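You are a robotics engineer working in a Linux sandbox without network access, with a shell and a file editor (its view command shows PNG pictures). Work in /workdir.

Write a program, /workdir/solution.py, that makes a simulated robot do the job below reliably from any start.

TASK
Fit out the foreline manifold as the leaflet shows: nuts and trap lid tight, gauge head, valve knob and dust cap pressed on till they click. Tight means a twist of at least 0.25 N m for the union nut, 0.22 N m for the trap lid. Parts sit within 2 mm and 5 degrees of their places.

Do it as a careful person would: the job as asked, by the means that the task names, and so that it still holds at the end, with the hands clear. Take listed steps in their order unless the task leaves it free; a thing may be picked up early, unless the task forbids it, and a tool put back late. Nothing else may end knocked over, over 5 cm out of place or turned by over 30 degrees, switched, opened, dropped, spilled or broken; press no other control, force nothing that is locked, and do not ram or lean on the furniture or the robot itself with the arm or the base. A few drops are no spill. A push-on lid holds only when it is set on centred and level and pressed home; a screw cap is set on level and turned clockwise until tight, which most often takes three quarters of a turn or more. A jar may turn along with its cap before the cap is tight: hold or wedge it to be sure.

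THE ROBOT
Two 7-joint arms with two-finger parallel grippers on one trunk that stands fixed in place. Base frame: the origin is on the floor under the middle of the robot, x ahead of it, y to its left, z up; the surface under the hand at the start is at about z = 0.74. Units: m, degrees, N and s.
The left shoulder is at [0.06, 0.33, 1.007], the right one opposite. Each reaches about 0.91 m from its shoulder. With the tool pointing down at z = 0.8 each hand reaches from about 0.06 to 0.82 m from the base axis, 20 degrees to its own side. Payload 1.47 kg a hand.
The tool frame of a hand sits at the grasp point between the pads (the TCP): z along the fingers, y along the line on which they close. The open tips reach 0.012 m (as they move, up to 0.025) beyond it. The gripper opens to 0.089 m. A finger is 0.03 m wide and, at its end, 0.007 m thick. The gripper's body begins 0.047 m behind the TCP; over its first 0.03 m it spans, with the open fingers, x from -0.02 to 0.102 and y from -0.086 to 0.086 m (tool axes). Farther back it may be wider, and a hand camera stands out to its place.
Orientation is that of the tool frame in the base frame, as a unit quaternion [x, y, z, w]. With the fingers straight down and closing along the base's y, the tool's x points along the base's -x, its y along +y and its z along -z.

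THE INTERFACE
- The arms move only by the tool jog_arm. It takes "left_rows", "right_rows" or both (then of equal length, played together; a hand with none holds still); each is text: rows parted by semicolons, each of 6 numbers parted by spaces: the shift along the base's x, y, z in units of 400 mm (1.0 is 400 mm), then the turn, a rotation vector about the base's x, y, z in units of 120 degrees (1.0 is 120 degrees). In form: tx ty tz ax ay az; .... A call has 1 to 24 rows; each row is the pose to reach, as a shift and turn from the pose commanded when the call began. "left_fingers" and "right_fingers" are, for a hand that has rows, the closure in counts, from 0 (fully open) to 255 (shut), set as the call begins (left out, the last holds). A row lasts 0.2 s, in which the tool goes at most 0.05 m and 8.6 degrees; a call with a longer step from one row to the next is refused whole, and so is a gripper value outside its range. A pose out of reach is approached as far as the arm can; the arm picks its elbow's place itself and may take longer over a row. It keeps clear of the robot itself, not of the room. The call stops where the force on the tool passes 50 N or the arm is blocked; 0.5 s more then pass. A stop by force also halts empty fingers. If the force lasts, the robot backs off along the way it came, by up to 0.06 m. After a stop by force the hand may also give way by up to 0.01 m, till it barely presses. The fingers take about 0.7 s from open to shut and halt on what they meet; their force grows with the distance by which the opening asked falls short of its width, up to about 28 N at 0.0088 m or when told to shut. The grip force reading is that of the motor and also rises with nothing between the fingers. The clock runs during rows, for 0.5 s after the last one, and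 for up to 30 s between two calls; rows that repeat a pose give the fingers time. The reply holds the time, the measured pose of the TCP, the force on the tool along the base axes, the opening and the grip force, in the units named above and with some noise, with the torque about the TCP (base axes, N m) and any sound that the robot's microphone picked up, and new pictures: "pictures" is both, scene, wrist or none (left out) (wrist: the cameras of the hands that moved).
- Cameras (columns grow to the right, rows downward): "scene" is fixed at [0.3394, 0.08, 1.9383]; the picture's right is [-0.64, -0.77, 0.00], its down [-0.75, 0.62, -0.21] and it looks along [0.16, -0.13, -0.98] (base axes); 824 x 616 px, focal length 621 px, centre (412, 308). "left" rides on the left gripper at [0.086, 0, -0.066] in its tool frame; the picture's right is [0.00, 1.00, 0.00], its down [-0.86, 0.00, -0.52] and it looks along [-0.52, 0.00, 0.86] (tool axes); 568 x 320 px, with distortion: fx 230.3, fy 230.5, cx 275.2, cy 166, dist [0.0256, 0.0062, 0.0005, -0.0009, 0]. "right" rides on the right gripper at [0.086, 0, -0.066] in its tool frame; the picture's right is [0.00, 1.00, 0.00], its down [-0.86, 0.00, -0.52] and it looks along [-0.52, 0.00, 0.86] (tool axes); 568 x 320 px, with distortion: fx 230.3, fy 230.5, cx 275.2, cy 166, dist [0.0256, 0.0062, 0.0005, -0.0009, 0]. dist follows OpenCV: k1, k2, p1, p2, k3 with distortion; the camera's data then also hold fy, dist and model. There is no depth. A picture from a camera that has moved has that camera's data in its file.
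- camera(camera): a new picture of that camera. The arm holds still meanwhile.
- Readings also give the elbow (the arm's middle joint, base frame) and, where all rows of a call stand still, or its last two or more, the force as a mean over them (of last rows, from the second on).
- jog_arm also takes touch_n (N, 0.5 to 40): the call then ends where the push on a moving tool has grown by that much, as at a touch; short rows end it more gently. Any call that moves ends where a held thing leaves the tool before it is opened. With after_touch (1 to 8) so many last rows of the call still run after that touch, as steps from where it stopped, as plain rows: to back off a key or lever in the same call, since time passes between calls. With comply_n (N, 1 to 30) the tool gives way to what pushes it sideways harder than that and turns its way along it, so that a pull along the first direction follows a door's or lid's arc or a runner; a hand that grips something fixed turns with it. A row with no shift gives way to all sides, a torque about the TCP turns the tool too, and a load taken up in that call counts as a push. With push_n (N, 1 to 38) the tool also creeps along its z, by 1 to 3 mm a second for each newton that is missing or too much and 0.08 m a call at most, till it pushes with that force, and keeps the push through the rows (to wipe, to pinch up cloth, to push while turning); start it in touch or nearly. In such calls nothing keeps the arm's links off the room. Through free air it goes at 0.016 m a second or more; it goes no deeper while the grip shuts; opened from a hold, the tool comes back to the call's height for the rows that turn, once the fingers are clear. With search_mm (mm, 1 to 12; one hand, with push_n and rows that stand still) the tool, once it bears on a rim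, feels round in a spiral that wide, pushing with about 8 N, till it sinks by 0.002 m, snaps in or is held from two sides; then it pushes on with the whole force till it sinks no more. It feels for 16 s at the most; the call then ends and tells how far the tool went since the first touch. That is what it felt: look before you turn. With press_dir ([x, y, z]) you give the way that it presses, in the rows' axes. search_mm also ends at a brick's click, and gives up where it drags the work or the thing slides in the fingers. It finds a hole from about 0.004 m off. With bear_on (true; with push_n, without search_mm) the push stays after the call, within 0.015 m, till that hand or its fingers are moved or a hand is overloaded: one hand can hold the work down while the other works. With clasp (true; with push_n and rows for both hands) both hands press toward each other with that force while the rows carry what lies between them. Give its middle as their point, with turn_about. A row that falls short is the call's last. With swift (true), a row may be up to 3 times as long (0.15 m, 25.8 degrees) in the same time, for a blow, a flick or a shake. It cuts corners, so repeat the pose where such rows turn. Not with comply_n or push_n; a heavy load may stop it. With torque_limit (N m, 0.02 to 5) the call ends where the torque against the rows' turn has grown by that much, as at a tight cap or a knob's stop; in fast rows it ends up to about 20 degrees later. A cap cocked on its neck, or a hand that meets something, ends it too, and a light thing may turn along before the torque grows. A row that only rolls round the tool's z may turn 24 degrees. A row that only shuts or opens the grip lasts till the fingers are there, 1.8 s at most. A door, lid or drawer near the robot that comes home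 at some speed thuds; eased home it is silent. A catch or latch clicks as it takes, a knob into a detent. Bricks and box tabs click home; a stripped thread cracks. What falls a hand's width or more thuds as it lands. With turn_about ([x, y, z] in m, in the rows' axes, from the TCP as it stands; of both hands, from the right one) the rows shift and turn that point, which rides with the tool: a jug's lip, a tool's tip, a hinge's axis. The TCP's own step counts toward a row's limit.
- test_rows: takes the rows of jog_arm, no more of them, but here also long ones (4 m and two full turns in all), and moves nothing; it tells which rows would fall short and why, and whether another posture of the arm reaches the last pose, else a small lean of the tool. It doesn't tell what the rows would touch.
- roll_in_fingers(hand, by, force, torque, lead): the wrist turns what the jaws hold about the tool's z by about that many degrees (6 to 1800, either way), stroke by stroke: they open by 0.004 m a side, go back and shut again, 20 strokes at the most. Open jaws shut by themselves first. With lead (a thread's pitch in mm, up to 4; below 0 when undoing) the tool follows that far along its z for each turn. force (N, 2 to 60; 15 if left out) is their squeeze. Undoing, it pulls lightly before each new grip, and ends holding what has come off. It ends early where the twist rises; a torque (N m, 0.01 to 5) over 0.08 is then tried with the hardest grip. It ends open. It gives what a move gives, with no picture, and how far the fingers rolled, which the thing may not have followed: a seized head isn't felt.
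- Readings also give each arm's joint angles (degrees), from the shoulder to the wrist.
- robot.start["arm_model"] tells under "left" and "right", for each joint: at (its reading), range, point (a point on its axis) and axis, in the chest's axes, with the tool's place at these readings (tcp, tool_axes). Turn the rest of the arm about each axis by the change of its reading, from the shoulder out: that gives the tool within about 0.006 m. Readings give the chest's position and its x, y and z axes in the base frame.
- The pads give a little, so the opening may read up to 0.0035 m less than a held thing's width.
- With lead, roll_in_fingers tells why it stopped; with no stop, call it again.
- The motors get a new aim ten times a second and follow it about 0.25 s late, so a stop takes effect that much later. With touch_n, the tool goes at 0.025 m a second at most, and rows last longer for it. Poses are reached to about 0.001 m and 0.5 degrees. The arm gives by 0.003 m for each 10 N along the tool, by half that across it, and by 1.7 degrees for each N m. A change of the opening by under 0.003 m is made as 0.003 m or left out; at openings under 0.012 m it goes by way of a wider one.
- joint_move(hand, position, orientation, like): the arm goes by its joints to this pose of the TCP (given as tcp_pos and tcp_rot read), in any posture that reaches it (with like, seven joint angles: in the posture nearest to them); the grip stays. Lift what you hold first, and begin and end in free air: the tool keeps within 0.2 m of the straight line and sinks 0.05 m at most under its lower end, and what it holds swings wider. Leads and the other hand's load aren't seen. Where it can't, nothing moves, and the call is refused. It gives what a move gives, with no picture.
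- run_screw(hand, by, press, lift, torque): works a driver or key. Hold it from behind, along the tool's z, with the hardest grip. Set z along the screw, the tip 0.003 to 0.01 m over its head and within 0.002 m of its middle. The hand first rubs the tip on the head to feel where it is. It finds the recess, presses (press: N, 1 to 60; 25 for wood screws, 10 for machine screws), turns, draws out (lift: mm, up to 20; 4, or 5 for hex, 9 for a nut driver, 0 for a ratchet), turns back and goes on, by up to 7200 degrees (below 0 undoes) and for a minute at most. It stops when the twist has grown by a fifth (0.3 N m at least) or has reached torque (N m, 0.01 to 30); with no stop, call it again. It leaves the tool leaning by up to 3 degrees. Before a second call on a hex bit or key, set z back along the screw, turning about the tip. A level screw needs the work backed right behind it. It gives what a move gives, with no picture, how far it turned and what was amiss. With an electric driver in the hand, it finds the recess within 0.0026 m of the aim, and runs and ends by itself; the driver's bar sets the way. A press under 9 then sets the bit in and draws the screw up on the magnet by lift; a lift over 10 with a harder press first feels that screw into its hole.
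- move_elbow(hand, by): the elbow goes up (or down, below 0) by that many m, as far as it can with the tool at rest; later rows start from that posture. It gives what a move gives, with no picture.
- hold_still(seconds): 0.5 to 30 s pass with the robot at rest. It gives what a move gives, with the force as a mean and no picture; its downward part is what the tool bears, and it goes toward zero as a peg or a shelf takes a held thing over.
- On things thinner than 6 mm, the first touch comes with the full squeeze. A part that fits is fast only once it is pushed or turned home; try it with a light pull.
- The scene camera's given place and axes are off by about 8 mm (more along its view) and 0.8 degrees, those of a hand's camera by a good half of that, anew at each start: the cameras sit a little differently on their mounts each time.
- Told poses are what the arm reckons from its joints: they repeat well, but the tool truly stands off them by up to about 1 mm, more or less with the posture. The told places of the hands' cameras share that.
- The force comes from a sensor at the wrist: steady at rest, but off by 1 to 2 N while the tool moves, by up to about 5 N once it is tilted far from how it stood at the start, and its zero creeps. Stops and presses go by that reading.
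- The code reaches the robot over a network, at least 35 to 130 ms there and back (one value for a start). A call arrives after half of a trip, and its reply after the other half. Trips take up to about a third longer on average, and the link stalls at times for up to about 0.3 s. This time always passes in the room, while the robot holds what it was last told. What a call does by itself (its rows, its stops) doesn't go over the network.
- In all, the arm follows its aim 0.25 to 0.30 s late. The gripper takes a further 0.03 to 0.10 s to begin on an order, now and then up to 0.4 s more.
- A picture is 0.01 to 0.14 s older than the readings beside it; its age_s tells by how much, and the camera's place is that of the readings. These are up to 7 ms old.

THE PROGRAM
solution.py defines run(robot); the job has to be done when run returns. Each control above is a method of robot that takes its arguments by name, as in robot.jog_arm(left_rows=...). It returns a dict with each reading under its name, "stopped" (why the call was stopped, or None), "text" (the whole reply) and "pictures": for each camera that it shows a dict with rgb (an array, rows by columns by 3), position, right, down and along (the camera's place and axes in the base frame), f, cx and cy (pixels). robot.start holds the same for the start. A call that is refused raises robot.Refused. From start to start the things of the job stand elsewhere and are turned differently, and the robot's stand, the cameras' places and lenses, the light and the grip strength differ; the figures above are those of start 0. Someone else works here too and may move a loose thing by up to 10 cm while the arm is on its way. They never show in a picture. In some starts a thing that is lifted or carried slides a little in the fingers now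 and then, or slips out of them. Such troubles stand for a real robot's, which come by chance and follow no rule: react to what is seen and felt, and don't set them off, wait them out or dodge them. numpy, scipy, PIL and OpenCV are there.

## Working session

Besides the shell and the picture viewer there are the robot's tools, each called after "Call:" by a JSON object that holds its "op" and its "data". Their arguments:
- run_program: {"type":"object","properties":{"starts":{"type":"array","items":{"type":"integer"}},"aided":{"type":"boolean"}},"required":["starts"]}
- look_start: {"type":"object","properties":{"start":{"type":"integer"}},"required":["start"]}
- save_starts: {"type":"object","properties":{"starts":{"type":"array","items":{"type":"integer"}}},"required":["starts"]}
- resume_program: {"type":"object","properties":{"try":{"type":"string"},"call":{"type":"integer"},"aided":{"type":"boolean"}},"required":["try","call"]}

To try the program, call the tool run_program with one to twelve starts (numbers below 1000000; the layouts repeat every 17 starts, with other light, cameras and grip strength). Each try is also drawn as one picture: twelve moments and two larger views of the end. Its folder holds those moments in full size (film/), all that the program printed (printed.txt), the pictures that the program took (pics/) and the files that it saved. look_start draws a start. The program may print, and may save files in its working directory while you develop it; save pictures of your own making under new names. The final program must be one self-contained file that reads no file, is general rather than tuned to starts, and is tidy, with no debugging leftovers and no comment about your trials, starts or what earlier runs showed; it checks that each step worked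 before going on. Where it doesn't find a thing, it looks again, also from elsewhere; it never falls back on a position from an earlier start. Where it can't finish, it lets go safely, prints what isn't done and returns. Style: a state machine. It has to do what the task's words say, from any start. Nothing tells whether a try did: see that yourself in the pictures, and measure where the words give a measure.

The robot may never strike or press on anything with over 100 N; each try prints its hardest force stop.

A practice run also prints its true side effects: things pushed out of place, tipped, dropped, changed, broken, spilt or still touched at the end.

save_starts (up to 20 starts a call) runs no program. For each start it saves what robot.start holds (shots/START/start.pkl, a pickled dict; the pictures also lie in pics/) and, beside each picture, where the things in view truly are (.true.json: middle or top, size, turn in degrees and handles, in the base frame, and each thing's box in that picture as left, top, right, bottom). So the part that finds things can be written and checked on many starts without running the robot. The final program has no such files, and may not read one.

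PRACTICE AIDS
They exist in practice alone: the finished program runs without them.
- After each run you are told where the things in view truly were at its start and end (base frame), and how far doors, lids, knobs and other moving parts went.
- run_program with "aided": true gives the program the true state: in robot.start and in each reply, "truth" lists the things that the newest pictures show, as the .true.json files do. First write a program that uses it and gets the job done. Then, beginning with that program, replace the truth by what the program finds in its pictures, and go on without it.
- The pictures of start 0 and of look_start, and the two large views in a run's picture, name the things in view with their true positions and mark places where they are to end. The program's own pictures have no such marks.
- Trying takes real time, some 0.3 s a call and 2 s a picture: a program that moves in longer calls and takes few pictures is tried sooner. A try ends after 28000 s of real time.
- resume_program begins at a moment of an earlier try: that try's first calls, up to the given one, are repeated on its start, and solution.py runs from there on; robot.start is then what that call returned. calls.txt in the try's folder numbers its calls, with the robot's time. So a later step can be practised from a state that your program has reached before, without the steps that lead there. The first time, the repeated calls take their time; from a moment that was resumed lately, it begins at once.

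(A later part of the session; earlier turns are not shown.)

View /workdir/runs/003_start8/film.png

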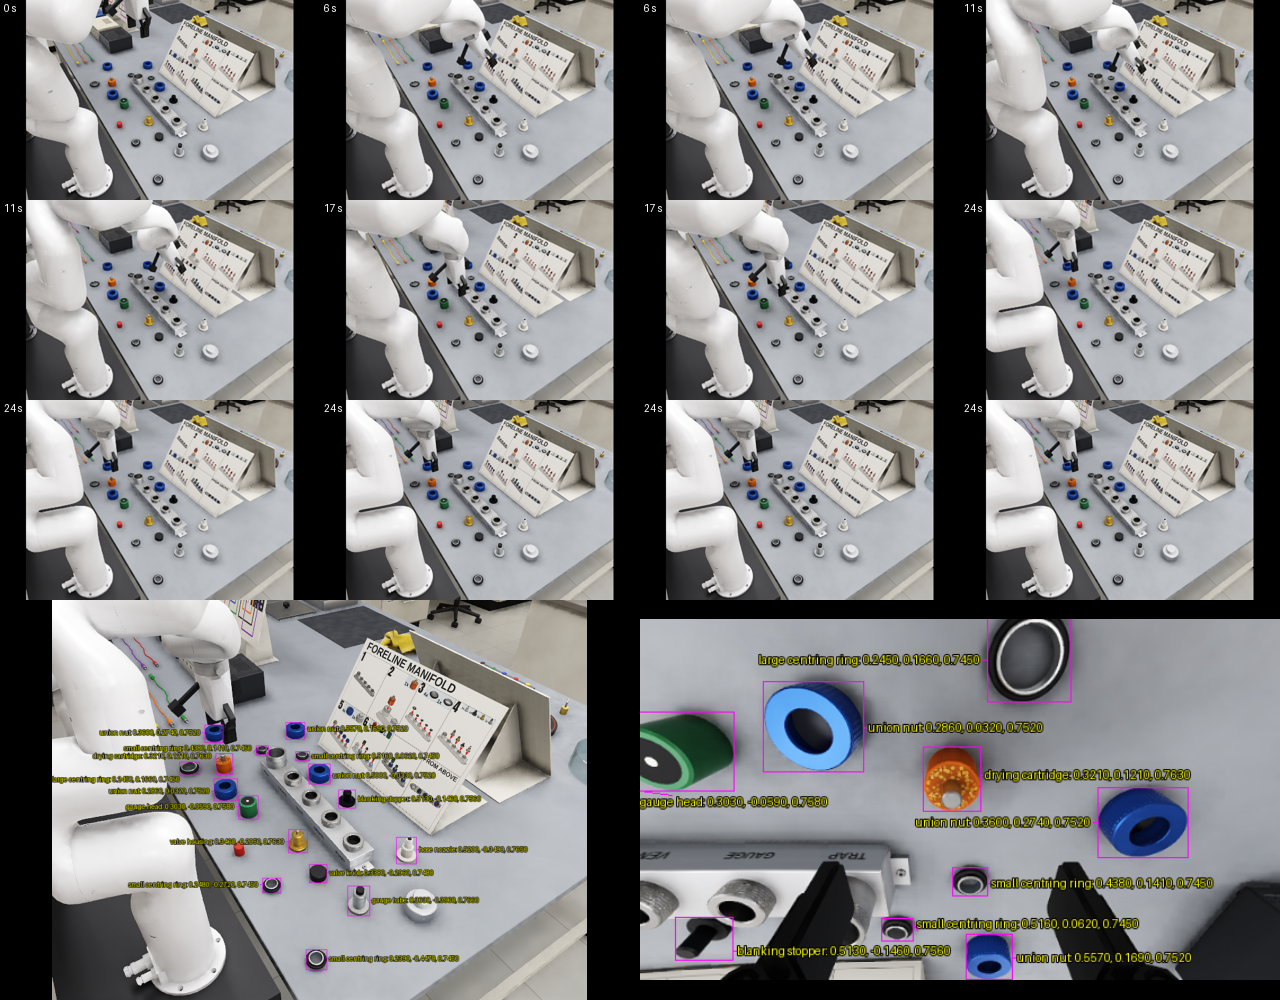

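```bash
cd /workdir; mkdir -p dev; cat > dev/mont.py <<'EOF'
import sys
from PIL import Image
# usage: mont.py out cols scale rot files...
out,cols,scale,rot=sys.argv[1],int(sys.argv[2]),float(sys.argv[3]),int(sys.argv[4])
ims=[Image.open(f).convert('RGB') for f in sys.argv[5:]]
ims=[im.rotate(rot) if rot else im for im in ims]
ims=[im.resize((int(im.width*scale),int(im.height*scale)),Image.LANCZOS) for im in ims]
w=max(i.width for i in ims);h=max(i.height for i in ims)
W=Image.new('RGB',(w*cols,h*((len(ims)+cols-1)//cols)))
for i,im in enumerate(ims): W.paste(im,((i%cols)*w,(i//cols)*h))
W.save(out)
EOF
cd runs/003_start8/pics; python3 ../../../dev/mont.py /tmp/a.png 1 2.5 180 005_right.png 006_right.png; python3 ../../../dev/mont.py /tmp/b.png 2 1.5 180 007_right.png 009_right.png 010_right.png 011_right.png 012_right.png 014_right.png 015_right.png 016_right.png
```

```text
(no output)
```

View /tmp/a.png

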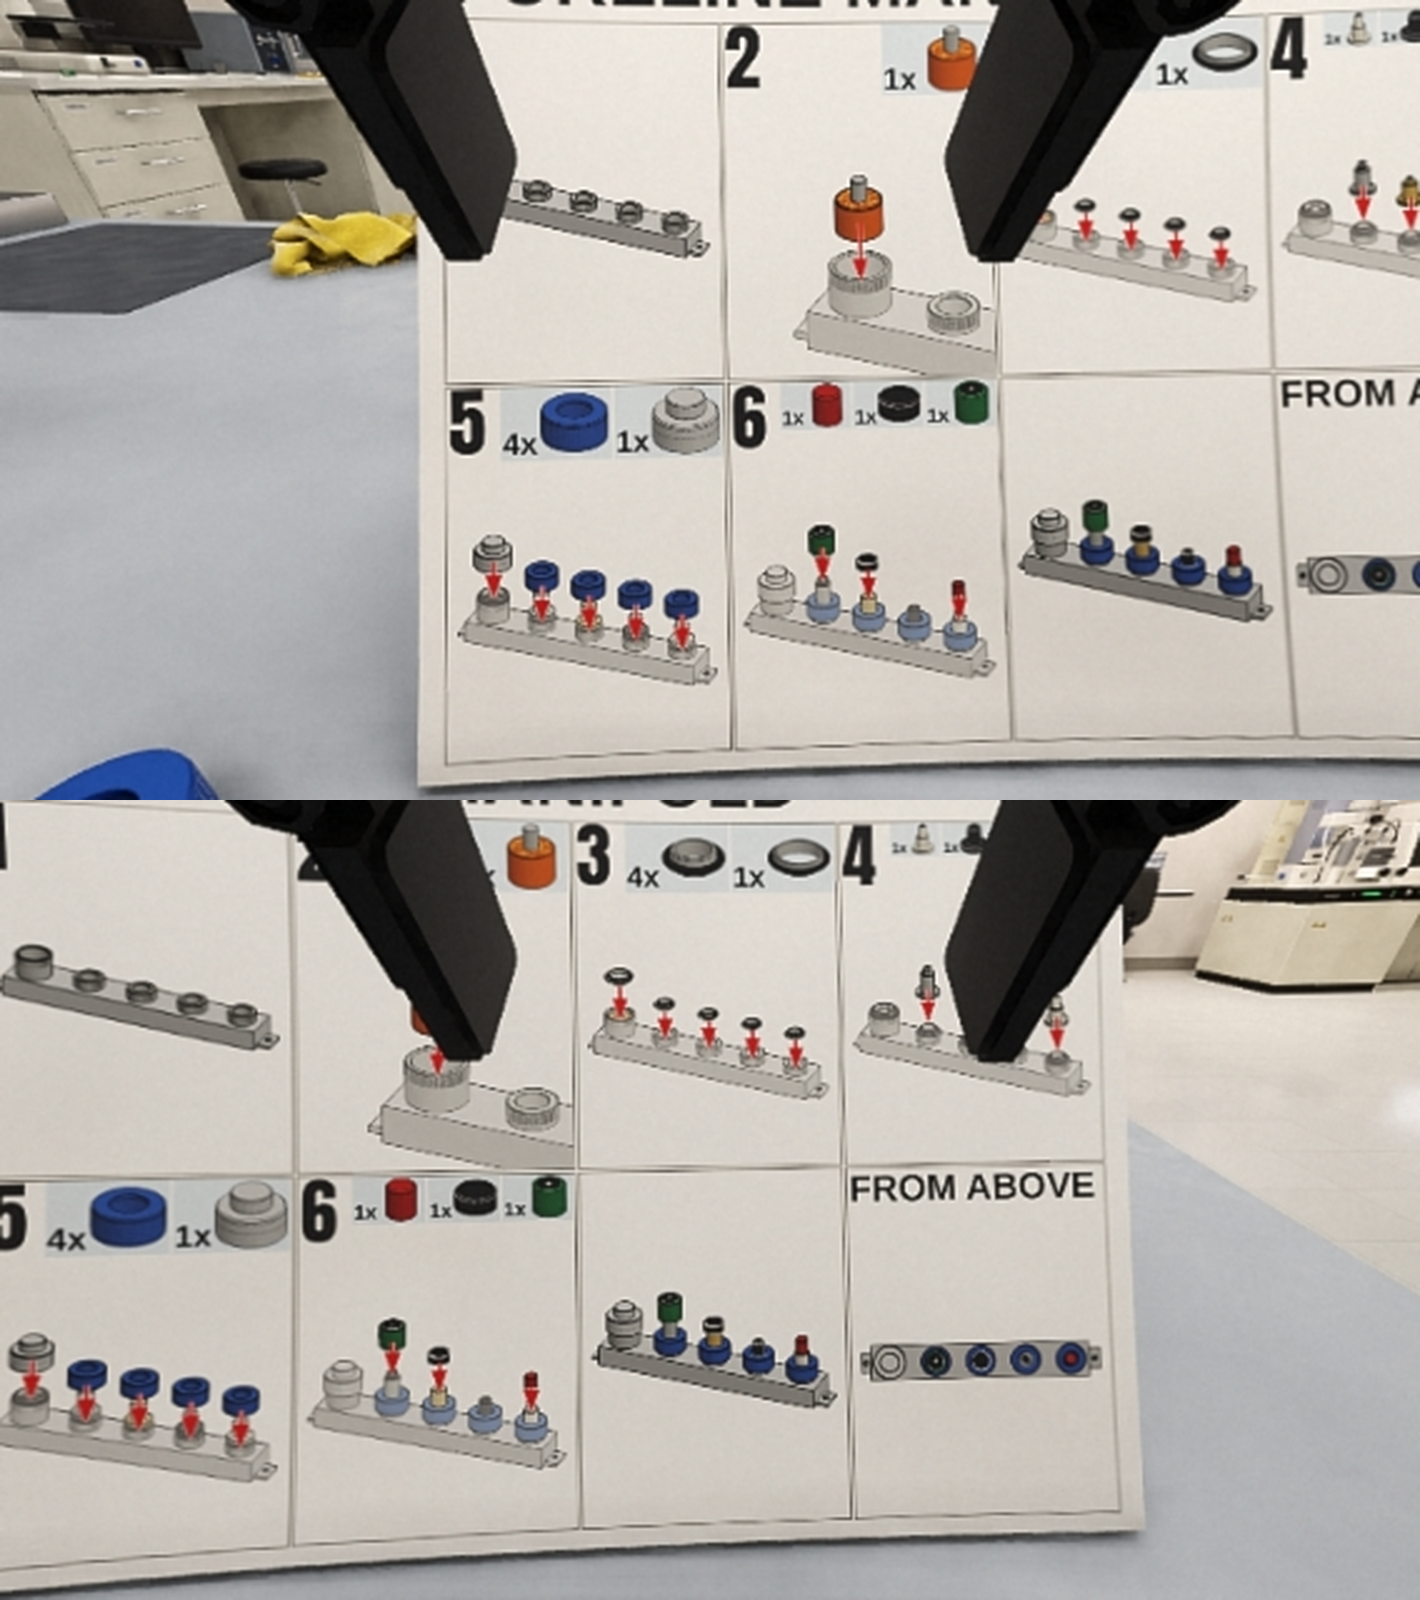

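View /tmp/b.png

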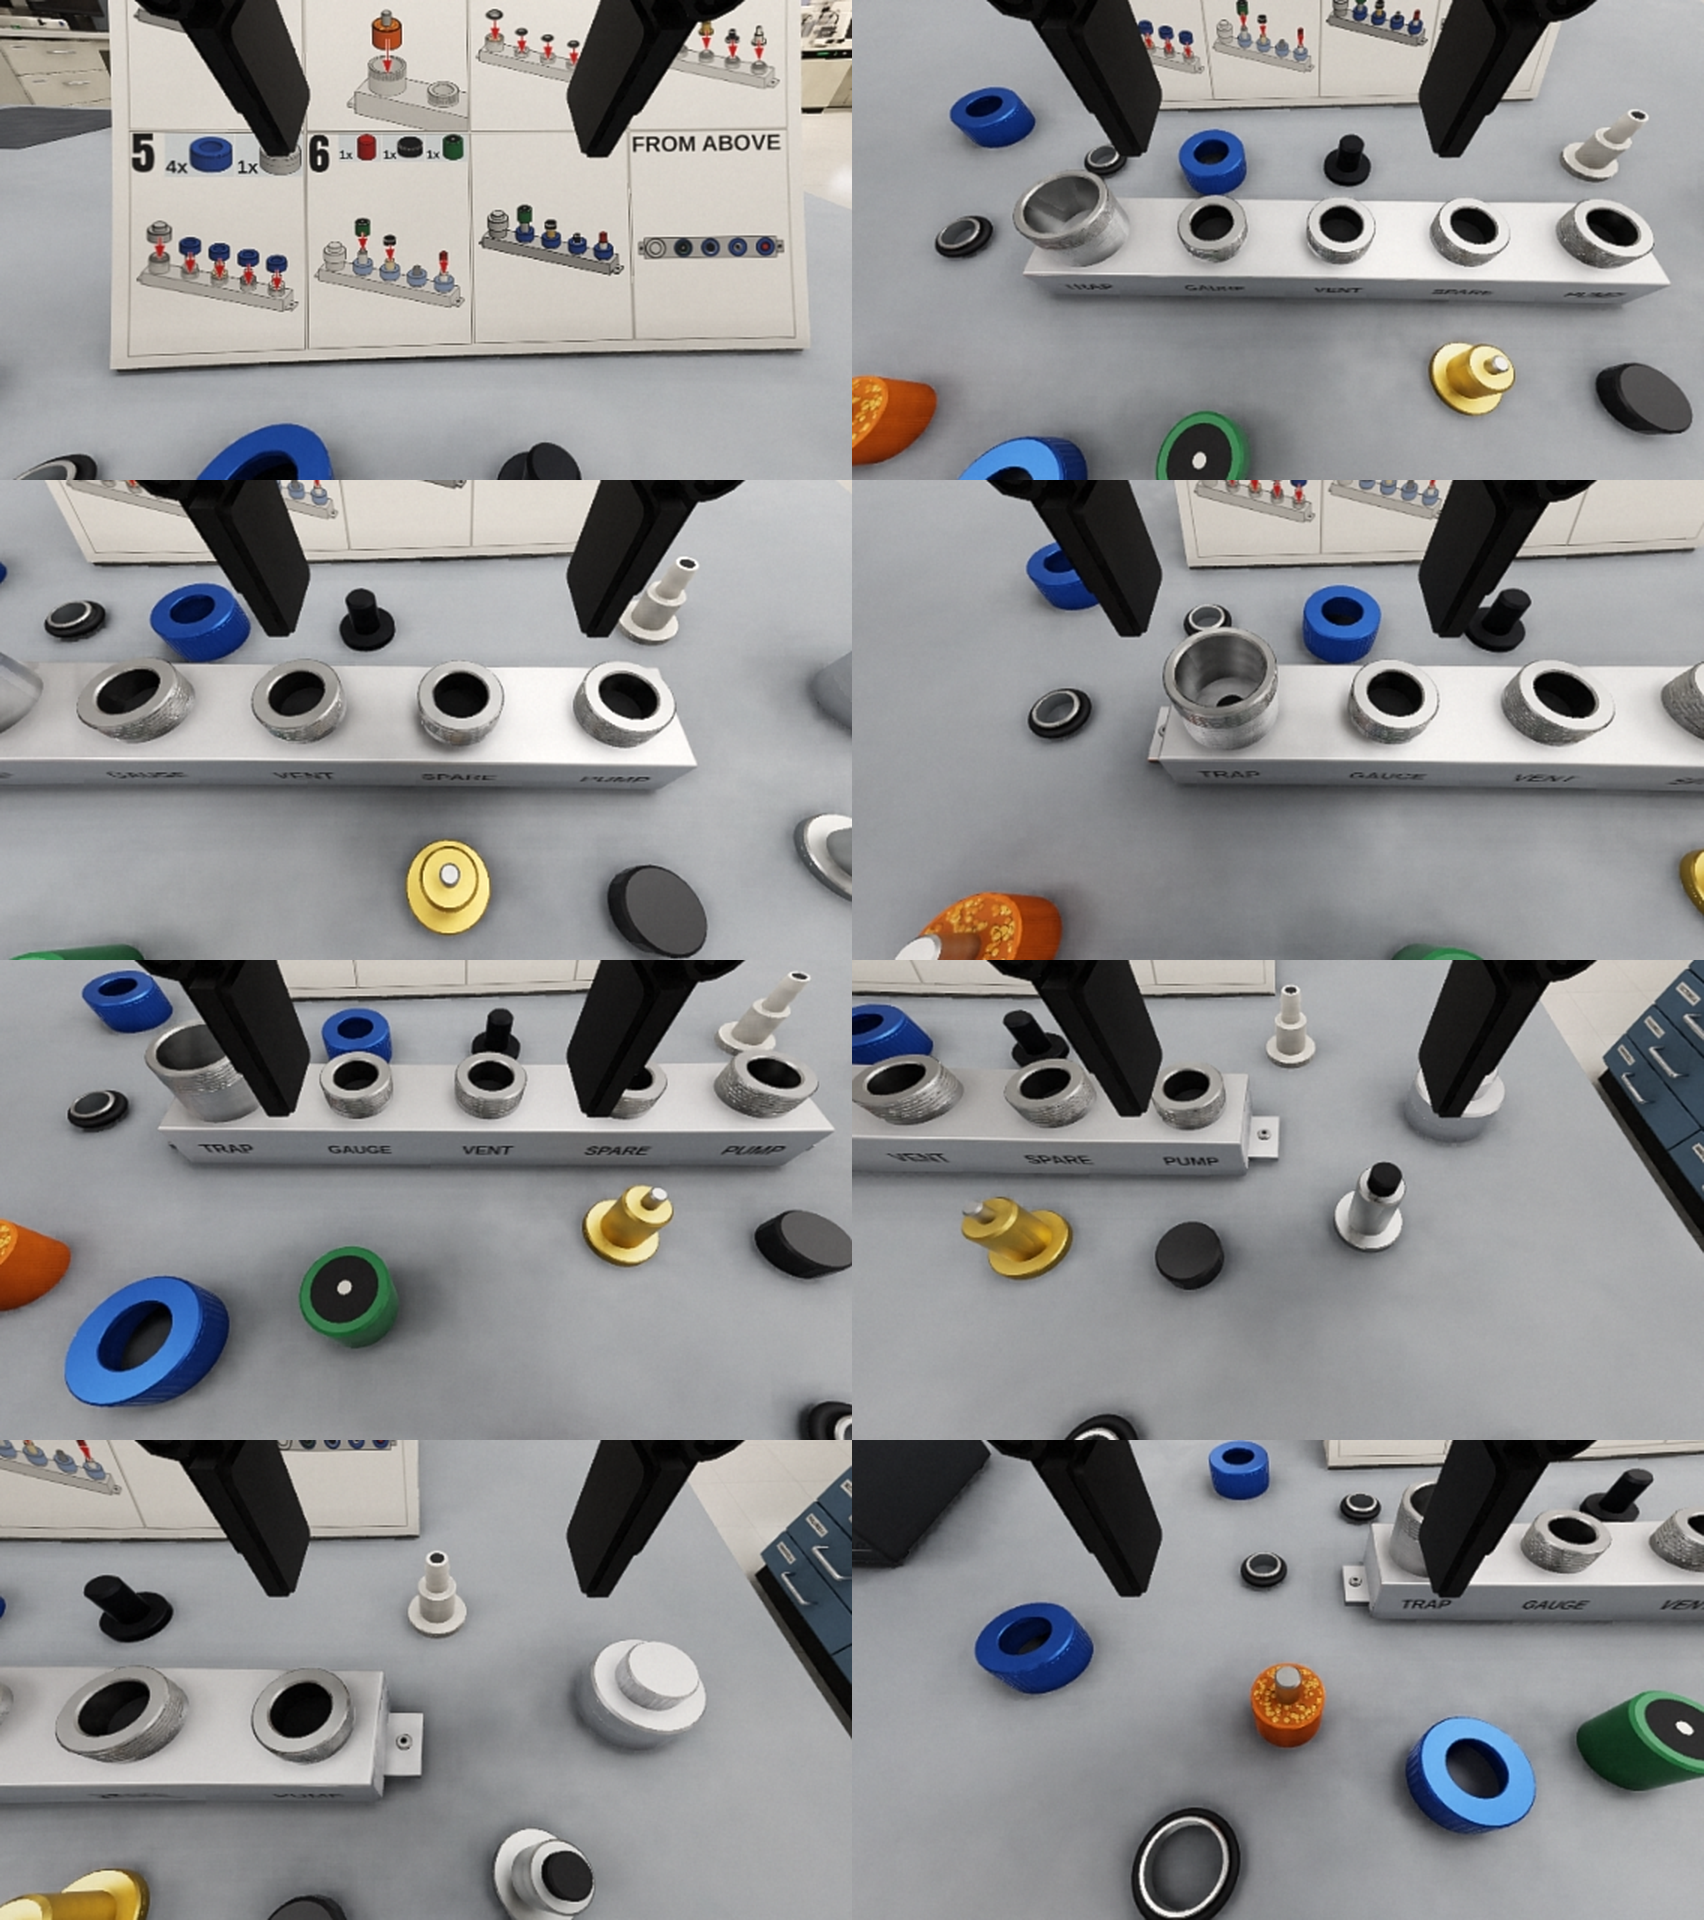

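```bash
cd /workdir; python3 -c "import torch" ; python3 -c "import numba"; python3 -c "import matplotlib"; which gcc g++; python3 -V; grep -E "right_tcp_pos|right_joint|allow" runs/003_start8/printed.txt | paste - - - | cut -c1-220; python3 - <<'EOF'
import pickle, numpy as np
from scipy.spatial.transform import Rotation as R
from PIL import Image
np.set_printoptions(precision=4,suppress=True,linewidth=200)
crops=[]
for s in range(17):
    d=pickle.load(open(f'shots/{s}/start.pkl','rb'))
    for h in ['left','right']:
        p=d['pictures'][h]; Rt=R.from_quat(d[h+'_tcp_rot']).as_matrix(); t=np.array(d[h+'_tcp_pos'])
        if s<4: print(s,h,Rt.T@(p['position']-t),Rt.T@p['right'],Rt.T@p['down'],Rt.T@p['along'],p['f'],p['cx'],p['cy'],p['dist'])
    print(s,d['left_joint angles'],d['right_joint angles'], d['chest position'])
    crops.append(d['pictures']['right']['rgb'][170:,:,:])
W=np.zeros((150*6,568*3,3),np.uint8)
for i,c in enumerate(crops): W[(i//3)*150:(i//3+1)*150,(i%3)*568:(i%3+1)*568]=c
Image.fromarray(W).save('/tmp/a.png')
EOF
```

```text
Python 3.13.15
['stopped', 'text', 't', 'left_tcp_pos', 'left_tcp_rot', 'left_wrist_force', 'left_wrist_torque', 'left_grip_width', 'left_grasp_force', 'left_joint angles', 'left_elbow', 'right_tcp_pos', 'right_tcp_rot', 'right_wrist_f
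left joints allow a turn about the tool's z of: [40.0, -360.0]	right_tcp_pos: [0.4502, -0.1, 1.0]	right_joint angles: [40.0, -4.3, -9.3, 116.2, -0.6, 68.1, -148.7]
right joints allow a turn about the tool's z of: [320.0, -20.0]	right_tcp_pos: [0.4998, -0.0997, 0.95]	right_joint angles: [35.0, -7.3, -4.3, 137.3, -34.4, 28.0, -122.3]
right joints allow a turn about the tool's z of: [300.0, -50.0]	right_tcp_pos: [0.5805, -0.0218, 0.9504]	right_joint angles: [36.1, 12.2, -2.2, 113.9, -30.7, 32.0, -122.8]
right joints allow a turn about the tool's z of: [360.0, -50.0]	right_tcp_pos: [0.5789, -0.1781, 0.9496]	right_joint angles: [24.5, -0.5, -7.4, 131.7, -23.6, 21.4, -142.9]
right joints allow a turn about the tool's z of: [310.0, -30.0]	right_tcp_pos: [0.5505, -0.1005, 0.8996]	right_joint angles: [29.8, 6.0, -3.7, 131.0, -39.3, 20.2, -119.1]
right joints allow a turn about the tool's z of: [300.0, -50.0]	right_tcp_pos: [0.3989, -0.0999, 0.9002]	right_joint angles: [31.9, -6.4, 2.1, 135.7, 0.6, 50.7, -146.8]
right joints allow a turn about the tool's z of: [320.0, -30.0]	right_tcp_pos: [0.4208, -0.2004, 0.8599]	right_joint angles: [25.4, -6.9, -5.7, 143.9, -0.7, 43.1, -159.7]
right joints allow a turn about the tool's z of: [340.0, -20.0]	right_tcp_pos: [0.42, 0.0004, 0.8599]	right_joint angles: [41.0, 11.5, 1.7, 121.5, -0.5, 47.1, -136.9]
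right joints allow a turn about the tool's z of: [320.0, -40.0]	right_tcp_pos: [0.35, -0.0998, 0.8604]	right_joint angles: [38.0, -9.5, 0.4, 146.6, 0.2, 42.8, -141.6]
right joints allow a turn about the tool's z of: [320.0, -30.0]	right_tcp_pos: [0.3598, -0.3506, 0.8597]	right_joint angles: [18.3, -25.9, -23.6, 159.1, -14.1, 45.7, -173.3]
right joints allow a turn about the tool's z of: [360.0, -40.0]	right_tcp_pos: [0.451, -0.3497, 0.8606]	right_joint angles: [46.9, -8.4, -49.7, 142.0, -9.5, 43.9, -175.8]
right joints allow a turn about the tool's z of: [350.0, 0.0]	right_tcp_pos: [0.3291, 0.1204, 0.8599]	right_joint angles: [74.0, 18.2, -16.0, 112.9, 6.3, 49.8, -125.3]
right joints allow a turn about the tool's z of: [330.0, -50.0]		
0 left [ 0.0871  0.0004 -0.0664] [-0.0013  1.     -0.0006] [-0.8563 -0.0015 -0.5164] [-0.5164 -0.0001  0.8563] 230.3 275.2 166.0 [ 0.0256  0.0062  0.0005 -0.0009  0.    ]
0 right [ 0.0868  0.0001 -0.0659] [ 0.0003  1.     -0.0005] [-0.8573 -0.0001 -0.515 ] [-0.515   0.0006  0.8573] 230.3 275.2 166.0 [ 0.0256  0.0062  0.0005 -0.0009  0.    ]
0 [-37.8, -15.3, 3.6, 116.5, 1.0, 78.7, 145.5] [79.1, -35.3, -47.2, 125.6, -25.4, 80.8, -138.1] [-0.0001, 0.0, 1.0068]
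1 left [ 0.085  -0.0007 -0.0655] [ 0.0003  1.     -0.0003] [-0.8558  0.0001 -0.5172] [-0.5172  0.0004  0.8558] 230.3 275.2 166.0 [ 0.0256  0.0062  0.0005 -0.0009  0.    ]
1 right [ 0.086  -0.0003 -0.0654] [0.0019 1.     0.    ] [-0.8557  0.0017 -0.5175] [-0.5175  0.001   0.8557] 230.3 275.2 166.0 [ 0.0256  0.0062  0.0005 -0.0009  0.    ]
1 [73.1, -25.9, -54.3, 123.7, -21.7, 73.3, -151.8] [8.3, 7.6, 23.6, 96.5, -3.1, 76.5, -147.5] [-0.0001, 0.0001, 1.0069]
2 left [ 0.0864  0.001  -0.0664] [-0.001   1.     -0.0001] [-0.8565 -0.001  -0.5162] [-0.5162 -0.0005  0.8565] 230.3 275.2 166.0 [ 0.0256  0.0062  0.0005 -0.0009  0.    ]
2 right [ 0.087   0.0002 -0.0654] [0.0006 1.     0.0005] [-0.8564  0.0008 -0.5164] [-0.5164 -0.0002  0.8564] 230.3 275.2 166.0 [ 0.0256  0.0062  0.0005 -0.0009  0.    ]
2 [-36.0, -15.9, -17.4, 122.2, -5.0, 73.1, 128.6] [30.4, -4.8, 0.0, 108.1, 0.0, 76.8, -149.5] [0.0001, 0.0001, 1.0071]
3 left [ 0.0865 -0.0011 -0.0664] [-0.0005  1.      0.0008] [-0.8561 -0.0001 -0.5167] [-0.5166 -0.0009  0.8561] 230.3 275.2 166.0 [ 0.0256  0.0062  0.0005 -0.0009  0.    ]
3 right [ 0.0864 -0.0002 -0.0654] [-0.0005  1.      0.0006] [-0.8563 -0.0001 -0.5166] [-0.5166 -0.0008  0.8563] 230.3 275.2 166.0 [ 0.0256  0.0062  0.0005 -0.0009  0.    ]
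3 [82.9, -43.6, -45.3, 120.7, -29.4, 92.7, -134.6] [45.5, -14.7, -7.2, 116.4, -1.8, 78.2, -141.1] [-0.0001, 0.0, 1.0072]
4 [61.2, -24.3, -22.7, 120.0, -9.2, 82.8, -138.5] [81.3, -30.6, -47.4, 119.9, -22.3, 82.5, -138.7] [-0.0, 0.0, 1.0071]
5 [38.7, -16.8, -14.0, 114.8, -4.1, 81.5, -154.1] [82.0, -29.3, -47.8, 118.5, -21.5, 82.7, -138.9] [-0.0001, 0.0001, 1.0071]
6 [39.9, -13.2, -13.6, 118.7, -3.1, 74.3, -152.5] [78.4, -35.1, -47.4, 127.3, -25.5, 79.2, -138.2] [-0.0, 0.0001, 1.007]
7 [38.8, -16.0, -14.8, 126.0, -4.3, 69.6, -153.9] [79.7, -32.1, -48.6, 126.4, -24.1, 77.3, -138.5] [0.0002, 0.0, 1.007]
8 [80.0, -50.1, -43.6, 125.6, -31.9, 94.6, -134.2] [43.5, -13.2, -4.9, 109.5, -1.1, 83.6, -140.9] [0.0, 0.0001, 1.007]
9 [63.5, -37.4, -34.1, 118.4, -20.0, 93.7, -146.2] [86.3, -21.6, -51.6, 115.3, -17.2, 79.0, -139.8] [-0.0001, 0.0001, 1.007]
10 [28.6, -3.5, 2.5, 111.2, 0.2, 72.3, -148.9] [66.8, -27.2, -53.7, 119.8, -22.2, 77.9, -159.0] [-0.0, 0.0001, 1.007]
11 [82.5, -51.8, -41.6, 120.7, -32.3, 100.6, -133.1] [22.4, -1.7, 4.1, 107.4, 0.1, 74.3, -153.5] [0.0001, 0.0001, 1.0069]
12 [81.1, -47.2, -45.7, 126.6, -31.9, 90.5, -134.0] [41.6, -7.4, -12.1, 112.4, -1.6, 74.9, -149.9] [-0.0001, 0.0001, 1.007]
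13 [50.1, -16.0, -11.7, 112.3, -3.3, 83.5, -140.7] [75.9, -40.6, -41.1, 119.0, -25.4, 93.5, -139.3] [0.0002, 0.0, 1.007]
14 [25.3, 9.9, 16.5, 90.0, -2.9, 80.5, -137.9] [-65.4, -27.5, 29.4, 120.4, 13.1, 84.0, 139.8] [-0.0, 0.0001, 1.0071]
15 [45.6, -31.7, -23.5, 118.9, -12.1, 90.6, -154.9] [46.7, -15.1, -8.5, 110.3, -2.2, 84.6, -141.3] [0.0002, -0.0001, 1.007]
16 [61.4, -26.9, -23.1, 119.7, -10.2, 85.5, -138.7] [78.3, -35.8, -46.3, 125.1, -25.3, 82.3, -138.2] [-0.0002, 0.0, 1.007]Traceback (most recent call last):
  File "<string>", line 1, in <module>
    import torch
ModuleNotFoundError: No module named 'torch'
Traceback (most recent call last):
  File "<string>", line 1, in <module>
    import numba
ModuleNotFoundError: No module named 'numba'
Traceback (most recent call last):
  File "<string>", line 1, in <module>
    import matplotlib
ModuleNotFoundError: No module named 'matplotlib'
which: no gcc in (/usr/local/sbin:/usr/local/bin:/usr/sbin:/usr/bin:/sbin:/bin)
which: no g++ in (/usr/local/sbin:/usr/local/bin:/usr/sbin:/usr/bin:/sbin:/bin)
```

View /tmp/a.png

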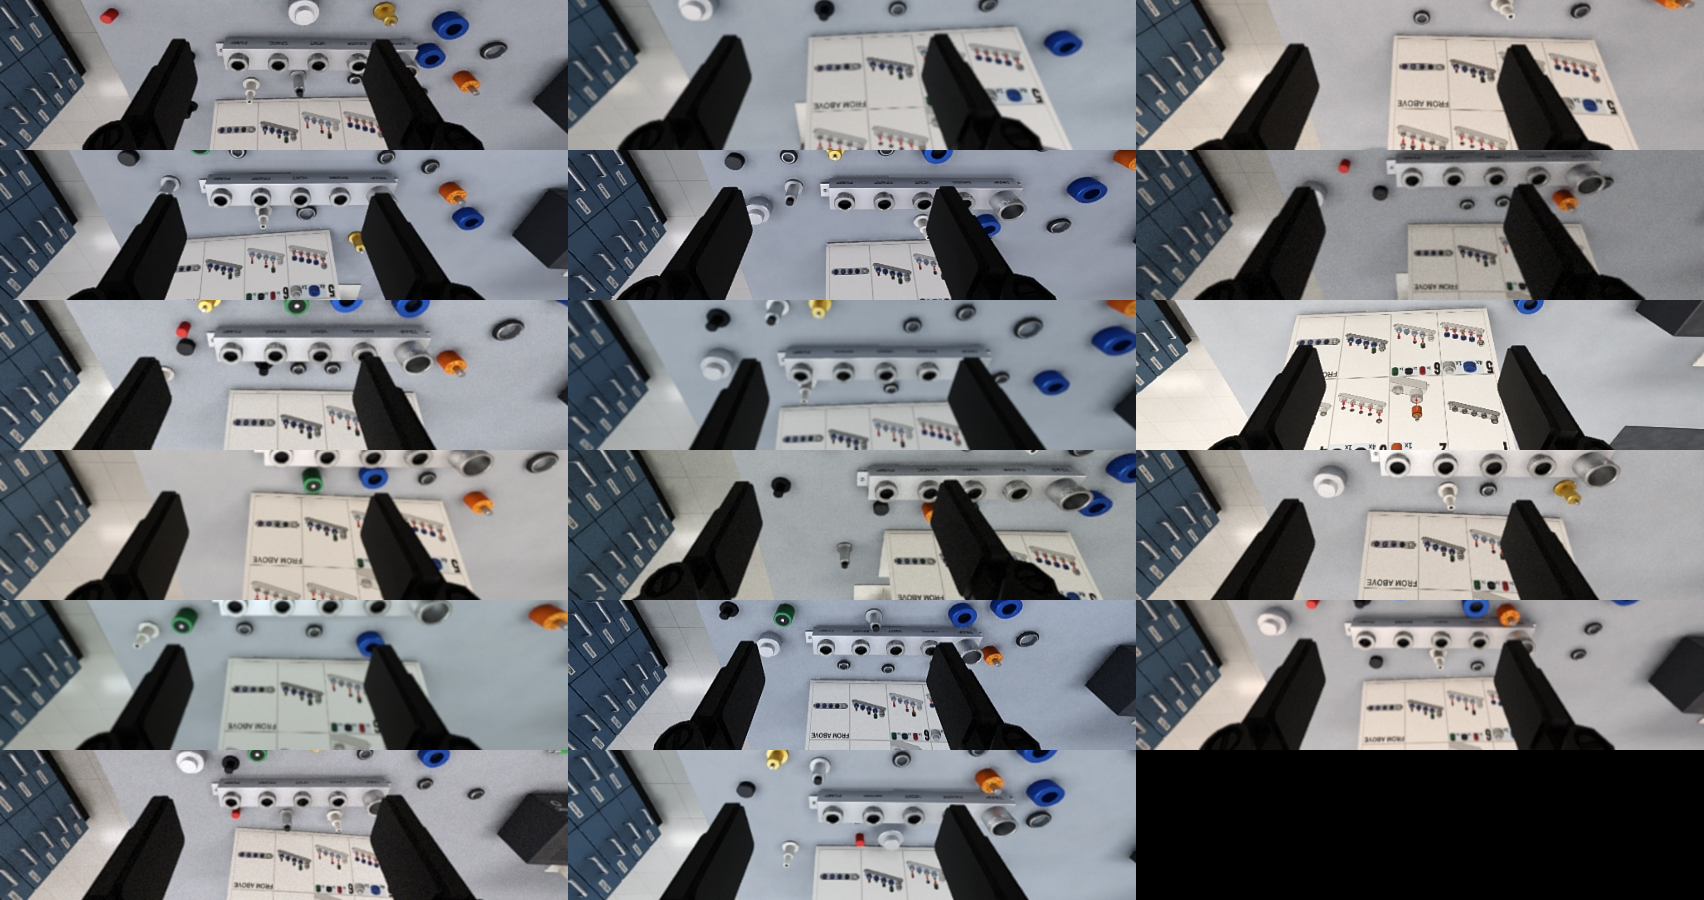

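```bash
cd /workdir; cat > dev/xlib.py <<'EOF'
import numpy as np, pickle
from scipy.spatial.transform import Rotation as R

def tool(phi, tilt=0.0):
    """camera azimuth phi (deg); tilt>0 leans the fingers toward the camera side"""
    base = R.from_matrix(np.diag([1.,-1.,-1.]))
    return R.from_euler('z',phi,degrees=True)*R.from_euler('y',-tilt,degrees=True)*base

class X:
    def __init__(s, robot):
        s.robot=robot; s.r=robot.start; s.log=[]
    def pose(s,h):
        return np.array(s.r[h+'_tcp_pos']), R.from_quat(s.r[h+'_tcp_rot'])
    def note(s,r,h,tag=''):
        if h+'_tcp_pos' in r: s.r=r
        extra=[l for l in r['text'].split('\n') if not l.startswith(('left_','right_','chest','t:','left joints','right joints'))]
        q=s.r
        print(tag,'t',q['t'],q[h+'_tcp_pos'],q[h+'_tcp_rot'],'F',q[h+'_wrist_force'],'T',q[h+'_wrist_torque'],'w',q[h+'_grip_width'],q[h+'_grasp_force'],'J',q[h+'_joint angles'],r['stopped'],extra)
        if r.get('pictures'):
            s.log.append((tag,{k:v for k,v in q.items() if k not in('pictures','text','truth')},r['pictures'],r.get('truth')))
        return r
    def rows(s,d,rv,n):
        return '; '.join(' '.join('%.6f'%v for v in list(np.array(d)*(i+1)/n/0.4)+list(np.degrees(rv)*(i+1)/n/120)) for i in range(n))
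    def goto(s,h,p,rot,tag='',fingers=None,hold=0,**kw):
        while True:
            p0,r0=s.pose(h)
            d=np.array(p)-p0; rv=(rot*r0.inv()).as_rotvec()
            n=int(max(np.linalg.norm(d)/0.04,np.degrees(np.linalg.norm(rv))/8,1))+1
            if n<=24-hold: break
            f=20/n
            s.note(s.robot.jog_arm(**{h+'_rows':s.rows(d*f,rv*f,20)}),h,'  via')
        if fingers is not None: kw[h+'_fingers']=fingers
        rows=s.rows(d,rv,n); rows+=('; '+rows.split('; ')[-1])*hold
        return s.note(s.robot.jog_arm(**{h+'_rows':rows},**kw),h,tag)
    def rel(s,h,d,rv=(0,0,0),n=2,tag='',fingers=None,**kw):
        if fingers is not None: kw[h+'_fingers']=fingers
        return s.note(s.robot.jog_arm(**{h+'_rows':s.rows(d,np.radians(rv),n)},**kw),h,tag)
    def cam(s,h,tag=''):
        return s.note(s.robot.camera(camera=h),h if h!='scene' else 'right',tag)
    def save(s,name='log.pkl'):
        pickle.dump(s.log,open(name,'wb'))
EOF
cat > dev/e1.py <<'EOF'
def run(robot):
    x=X(robot); h='right'
    x.goto('left',[0.35,0.5,1.1],tool(180))
    c=np.array([0.43,-0.12])
    for phi,z,tilt in [(180,0.90,0),(135,0.88,0),(90,0.88,0),(90,0.95,0),(45,0.88,0),(0,0.90,0),(0,0.86,30),(-45,0.9,0),(-90,0.88,0),(-90,0.93,30),(0,0.95,0)]:
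        off=0.03*np.array([np.cos(np.radians(phi)),np.sin(np.radians(phi))])
        x.goto(h,list(c-off)+[z],tool(phi,tilt),'cal',hold=2,pictures='wrist')
    x.goto(h,[0.35,0.0,0.95],tool(90))
    for f in [0,40,80,120,160,200,255]:
        x.rel(h,[0,0,0],n=5,tag='fing%d'%f,fingers=f,pictures='wrist')
    x.rel(h,[0,0,0],n=5,fingers=0)
    things={'ring':(0.248,-0.272),'tube':(0.363,-0.396),'valve':(0.346,-0.205),'stop':(0.513,-0.146),'nozzle':(0.52,-0.349),'cart':(0.321,0.121),'lring':(0.245,0.166),'nut':(0.286,0.032),'head':(0.303,-0.059),'knob':(0.338,-0.296),'cap':(0.262,-0.185),'lid':(0.44,-0.455)}
    for k in ['lring','cart','nut','head','cap','ring','valve','knob','tube','lid','nozzle','stop']:
        p=np.array(things[k])
        phi=90
        x.goto(h,[p[0],p[1]+0.02,0.83],tool(phi),k+'_a',hold=2,pictures='wrist')
        x.goto(h,[p[0],p[1]-0.06,0.835],tool(phi),k+'_b',hold=2,pictures='wrist')
        x.goto(h,[p[0],p[1]-0.06,0.87],tool(phi))
    x.save()
EOF
cat dev/xlib.py dev/e1.py > solution.py
```

```text
(no output)
```

Call:
{"op": "run_program", "data": {"starts": [8]}}

```text
start 8: the program ran to its end; ended at 99 s after 57 calls; force stops 0; side effects: none; picture: runs/004_start8/film.png
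truly, at the start (base frame, m): small centring ring middle [0.438, 0.141, 0.745], turned 44.0 degrees; gauge tube middle [0.363, -0.396, 0.766], turned -72.0 degrees; small centring ring middle [0.248, -0.272, 0.745], turned 56.0 degrees; valve housing middle [0.346, -0.205, 0.763], turned -107.0 degrees; small centring ring middle [0.516, 0.062, 0.745], turned 57.0 degrees; blanking stopper middle [0.513, -0.146, 0.756], turned -42.0 degrees; small centring ring middle [0.239, -0.447, 0.745], turned 164.0 degrees; hose nozzle middle [0.52, -0.349, 0.765], turned -119.0 degrees; drying cartridge middle [0.321, 0.121, 0.763], turned 31.0 degrees; large centring ring middle [0.245, 0.166, 0.745], turned 83.0 degrees; union nut middle [0.557, 0.169, 0.752], turned -108.0 degrees; union nut middle [0.286, 0.032, 0.752], turned -47.0 degrees; union nut middle [0.36, 0.274, 0.752], turned 123.0 degrees; union nut middle [0.508, -0.033, 0.752], turned -94.0 degrees; gauge head middle [0.303, -0.059, 0.758], turned -13.0 degrees; valve knob middle [0.338, -0.296, 0.748], turned 27.0 degrees
truly, at the end (base frame, m): small centring ring middle [0.438, 0.141, 0.745], turned 44.0 degrees; gauge tube middle [0.363, -0.396, 0.766], turned -72.0 degrees; small centring ring middle [0.248, -0.272, 0.745], turned 56.0 degrees; valve housing middle [0.346, -0.205, 0.763], turned -107.0 degrees; small centring ring middle [0.516, 0.062, 0.745], turned 57.0 degrees; blanking stopper middle [0.513, -0.146, 0.756], turned -42.0 degrees; small centring ring middle [0.239, -0.447, 0.745], turned 164.0 degrees; hose nozzle middle [0.52, -0.349, 0.765], turned -119.0 degrees; drying cartridge middle [0.321, 0.121, 0.763], turned 31.0 degrees; large centring ring middle [0.245, 0.166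, 0.745], turned 83.0 degrees; union nut middle [0.557, 0.169, 0.752], turned -108.0 degrees; union nut middle [0.286, 0.032, 0.752], turned -47.0 degrees; union nut middle [0.36, 0.274, 0.752], turned 123.0 degrees; union nut middle [0.508, -0.033, 0.752], turned -94.0 degrees; gauge head middle [0.303, -0.059, 0.758], turned -13.0 degrees; valve knob middle [0.338, -0.296, 0.748], turned 27.0 degrees
.3, -23.3, -13.8, 164.2, -8.9, 38.9, -72.2] None []
knob_b t 78.8 [0.3374, -0.3558, 0.8348] [0.706, 0.708, 0.003, -0.001] F [0.1, 0.0, 0.5] T [0.01, 0.01, 0.01] w 0.0887 0.1 J [14.6, -26.8, -22.8, 164.9, -15.0, 40.9, -84.7] None []
 t 79.9 [0.3384, -0.3564, 0.8698] [0.709, 0.705, -0.001, 0.0] F [0.5, 0.0, -0.1] T [0.0, 0.08, 0.01] w 0.0887 0.2 J [14.3, -32.3, -20.8, 161.8, -14.6, 49.8, -83.7] None []
tube_a t 81.3 [0.3632, -0.3759, 0.8298] [0.706, 0.708, -0.001, 0.0] F [0.3, 0.2, 0.2] T [-0.02, 0.04, 0.0] w 0.0887 0.1 J [15.5, -19.3, -26.0, 160.0, -13.7, 38.3, -88.6] None []
tube_b t 83.0 [0.363, -0.456, 0.8355] [0.705, 0.709, 0.001, -0.001] F [-0.2, 0.4, -0.2] T [-0.04, -0.04, 0.0] w 0.0887 0.0 J [10.7, -16.8, -35.0, 155.6, -15.0, 39.3, -101.7] None []
 t 84.1 [0.3628, -0.4557, 0.8705] [0.708, 0.706, 0.001, 0.0] F [0.1, 0.4, 0.1] T [-0.04, 0.02, 0.01] w 0.0887 0.0 J [9.4, -22.7, -32.5, 153.2, -16.3, 47.3, -99.7] None []
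lid_a t 85.7 [0.4405, -0.4346, 0.8293] [0.708, 0.706, 0.001, -0.001] F [0.2, -0.3, 0.1] T [0.06, 0.03, 0.01] w 0.0887 0.1 J [18.1, -0.9, -33.6, 143.2, -0.7, 37.5, -104.7] None []
lid_b t 87.4 [0.4397, -0.5156, 0.8353] [0.708, 0.707, 0.0, 0.0] F [0.4, 0.5, 0.3] T [-0.06, 0.06, 0.0] w 0.0887 0.1 J [11.9, 4.0, -37.9, 137.3, 3.9, 39.6, -118.8] None []
 t 88.4 [0.4399, -0.5145, 0.87] [0.708, 0.707, 0.0, 0.0] F [0.3, 0.5, -0.3] T [-0.05, 0.03, 0.0] w 0.0887 0.1 J [12.0, -1.3, -37.8, 135.4, -1.1, 45.6, -115.0] None []
nozzle_a t 90.7 [0.52, -0.3286, 0.83] [0.706, 0.708, -0.004, 0.001] F [-0.1, 0.0, 0.3] T [0.01, -0.01, 0.0] w 0.0887 0.0 J [23.4, 10.9, -23.4, 129.2, 6.0, 41.1, -94.3] None []
nozzle_b t 92.3 [0.5201, -0.4097, 0.8346] [0.706, 0.708, 0.001, 0.001] F [0.0, 0.6, 0.4] T [-0.07, 0.0, 0.0] w 0.0887 0.0 J [19.1, 12.0, -29.4, 127.7, 8.8, 42.1, -106.5] None []
 t 93.6 [0.5199, -0.4086, 0.8708] [0.708, 0.706, 0.001, 0.001] F [0.1, 0.1, -0.1] T [0.01, 0.01, 0.0] w 0.0887 0.0 J [19.8, 7.6, -30.0, 126.0, 5.2, 47.5, -103.3] None []
stop_a t 96.2 [0.5133, -0.1261, 0.8298] [0.706, 0.708, -0.001, -0.004] F [0.1, -0.3, 0.2] T [0.05, 0.01, 0.01] w 0.0887 0.1 J [40.3, 16.8, -16.8, 120.7, 7.4, 43.7, -71.3] None []
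stop_b t 97.9 [0.513, -0.2063, 0.8343] [0.707, 0.708, -0.001, 0.001] F [-0.2, 0.0, 0.5] T [0.01, -0.03, 0.01] w 0.0887 0.1 J [34.6, 11.6, -19.6, 127.1, 5.7, 42.0, -78.9] None []
 t 98.9 [0.5123, -0.206, 0.8702] [0.71, 0.705, 0.002, 0.002] F [0.0, 0.1, -0.1] T [0.0, 0.01, 0.01] w 0.0887 0.1 J [34.8, 7.3, -19.9, 125.7, 3.3, 47.2, -76.7] None []
```

```bash
cd /workdir; ls runs/004_start8; python3 - <<'EOF'
import pickle, numpy as np
from PIL import Image
L=pickle.load(open('runs/004_start8/log.pkl','rb'))
print([l[0] for l in L])
def mont(ims,cols,out,s=1):
    h,w=ims[0].shape[:2]
    W=np.zeros((h*((len(ims)+cols-1)//cols),w*cols,3),np.uint8)
    for i,c in enumerate(ims): W[(i//cols)*h:(i//cols+1)*h,(i%cols)*w:(i%cols+1)*w]=c
    im=Image.fromarray(W); im.resize((int(im.width*s),int(im.height*s)),Image.LANCZOS).save(out)
mont([l[2]['right']['rgb'] for l in L[:18]],3,'/tmp/a.png')
mont([l[2]['right']['rgb'][0:240,165:405][::-1,::-1] for l in L[18:]],6,'/tmp/b.png',1.3)
for l in L[11:18]: print(l[0],l[1]['right_grip_width'],l[1]['right_grasp_force'])
EOF
```

```text
calls.txt
film
film.png
log.pkl
pics
printed.txt
solution.py
['cal', 'cal', 'cal', 'cal', 'cal', 'cal', 'cal', 'cal', 'cal', 'cal', 'cal', 'fing0', 'fing40', 'fing80', 'fing120', 'fing160', 'fing200', 'fing255', 'lring_a', 'lring_b', 'cart_a', 'cart_b', 'nut_a', 'nut_b', 'head_a', 'head_b', 'cap_a', 'cap_b', 'ring_a', 'ring_b', 'valve_a', 'valve_b', 'knob_a', 'knob_b', 'tube_a', 'tube_b', 'lid_a', 'lid_b', 'nozzle_a', 'nozzle_b', 'stop_a', 'stop_b']
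fing0 0.0887 0.0
fing40 0.0747 0.2
fing80 0.0608 0.0
fing120 0.0468 0.2
fing160 0.0329 0.1
fing200 0.0189 0.2
fing255 0.0 21.9
```

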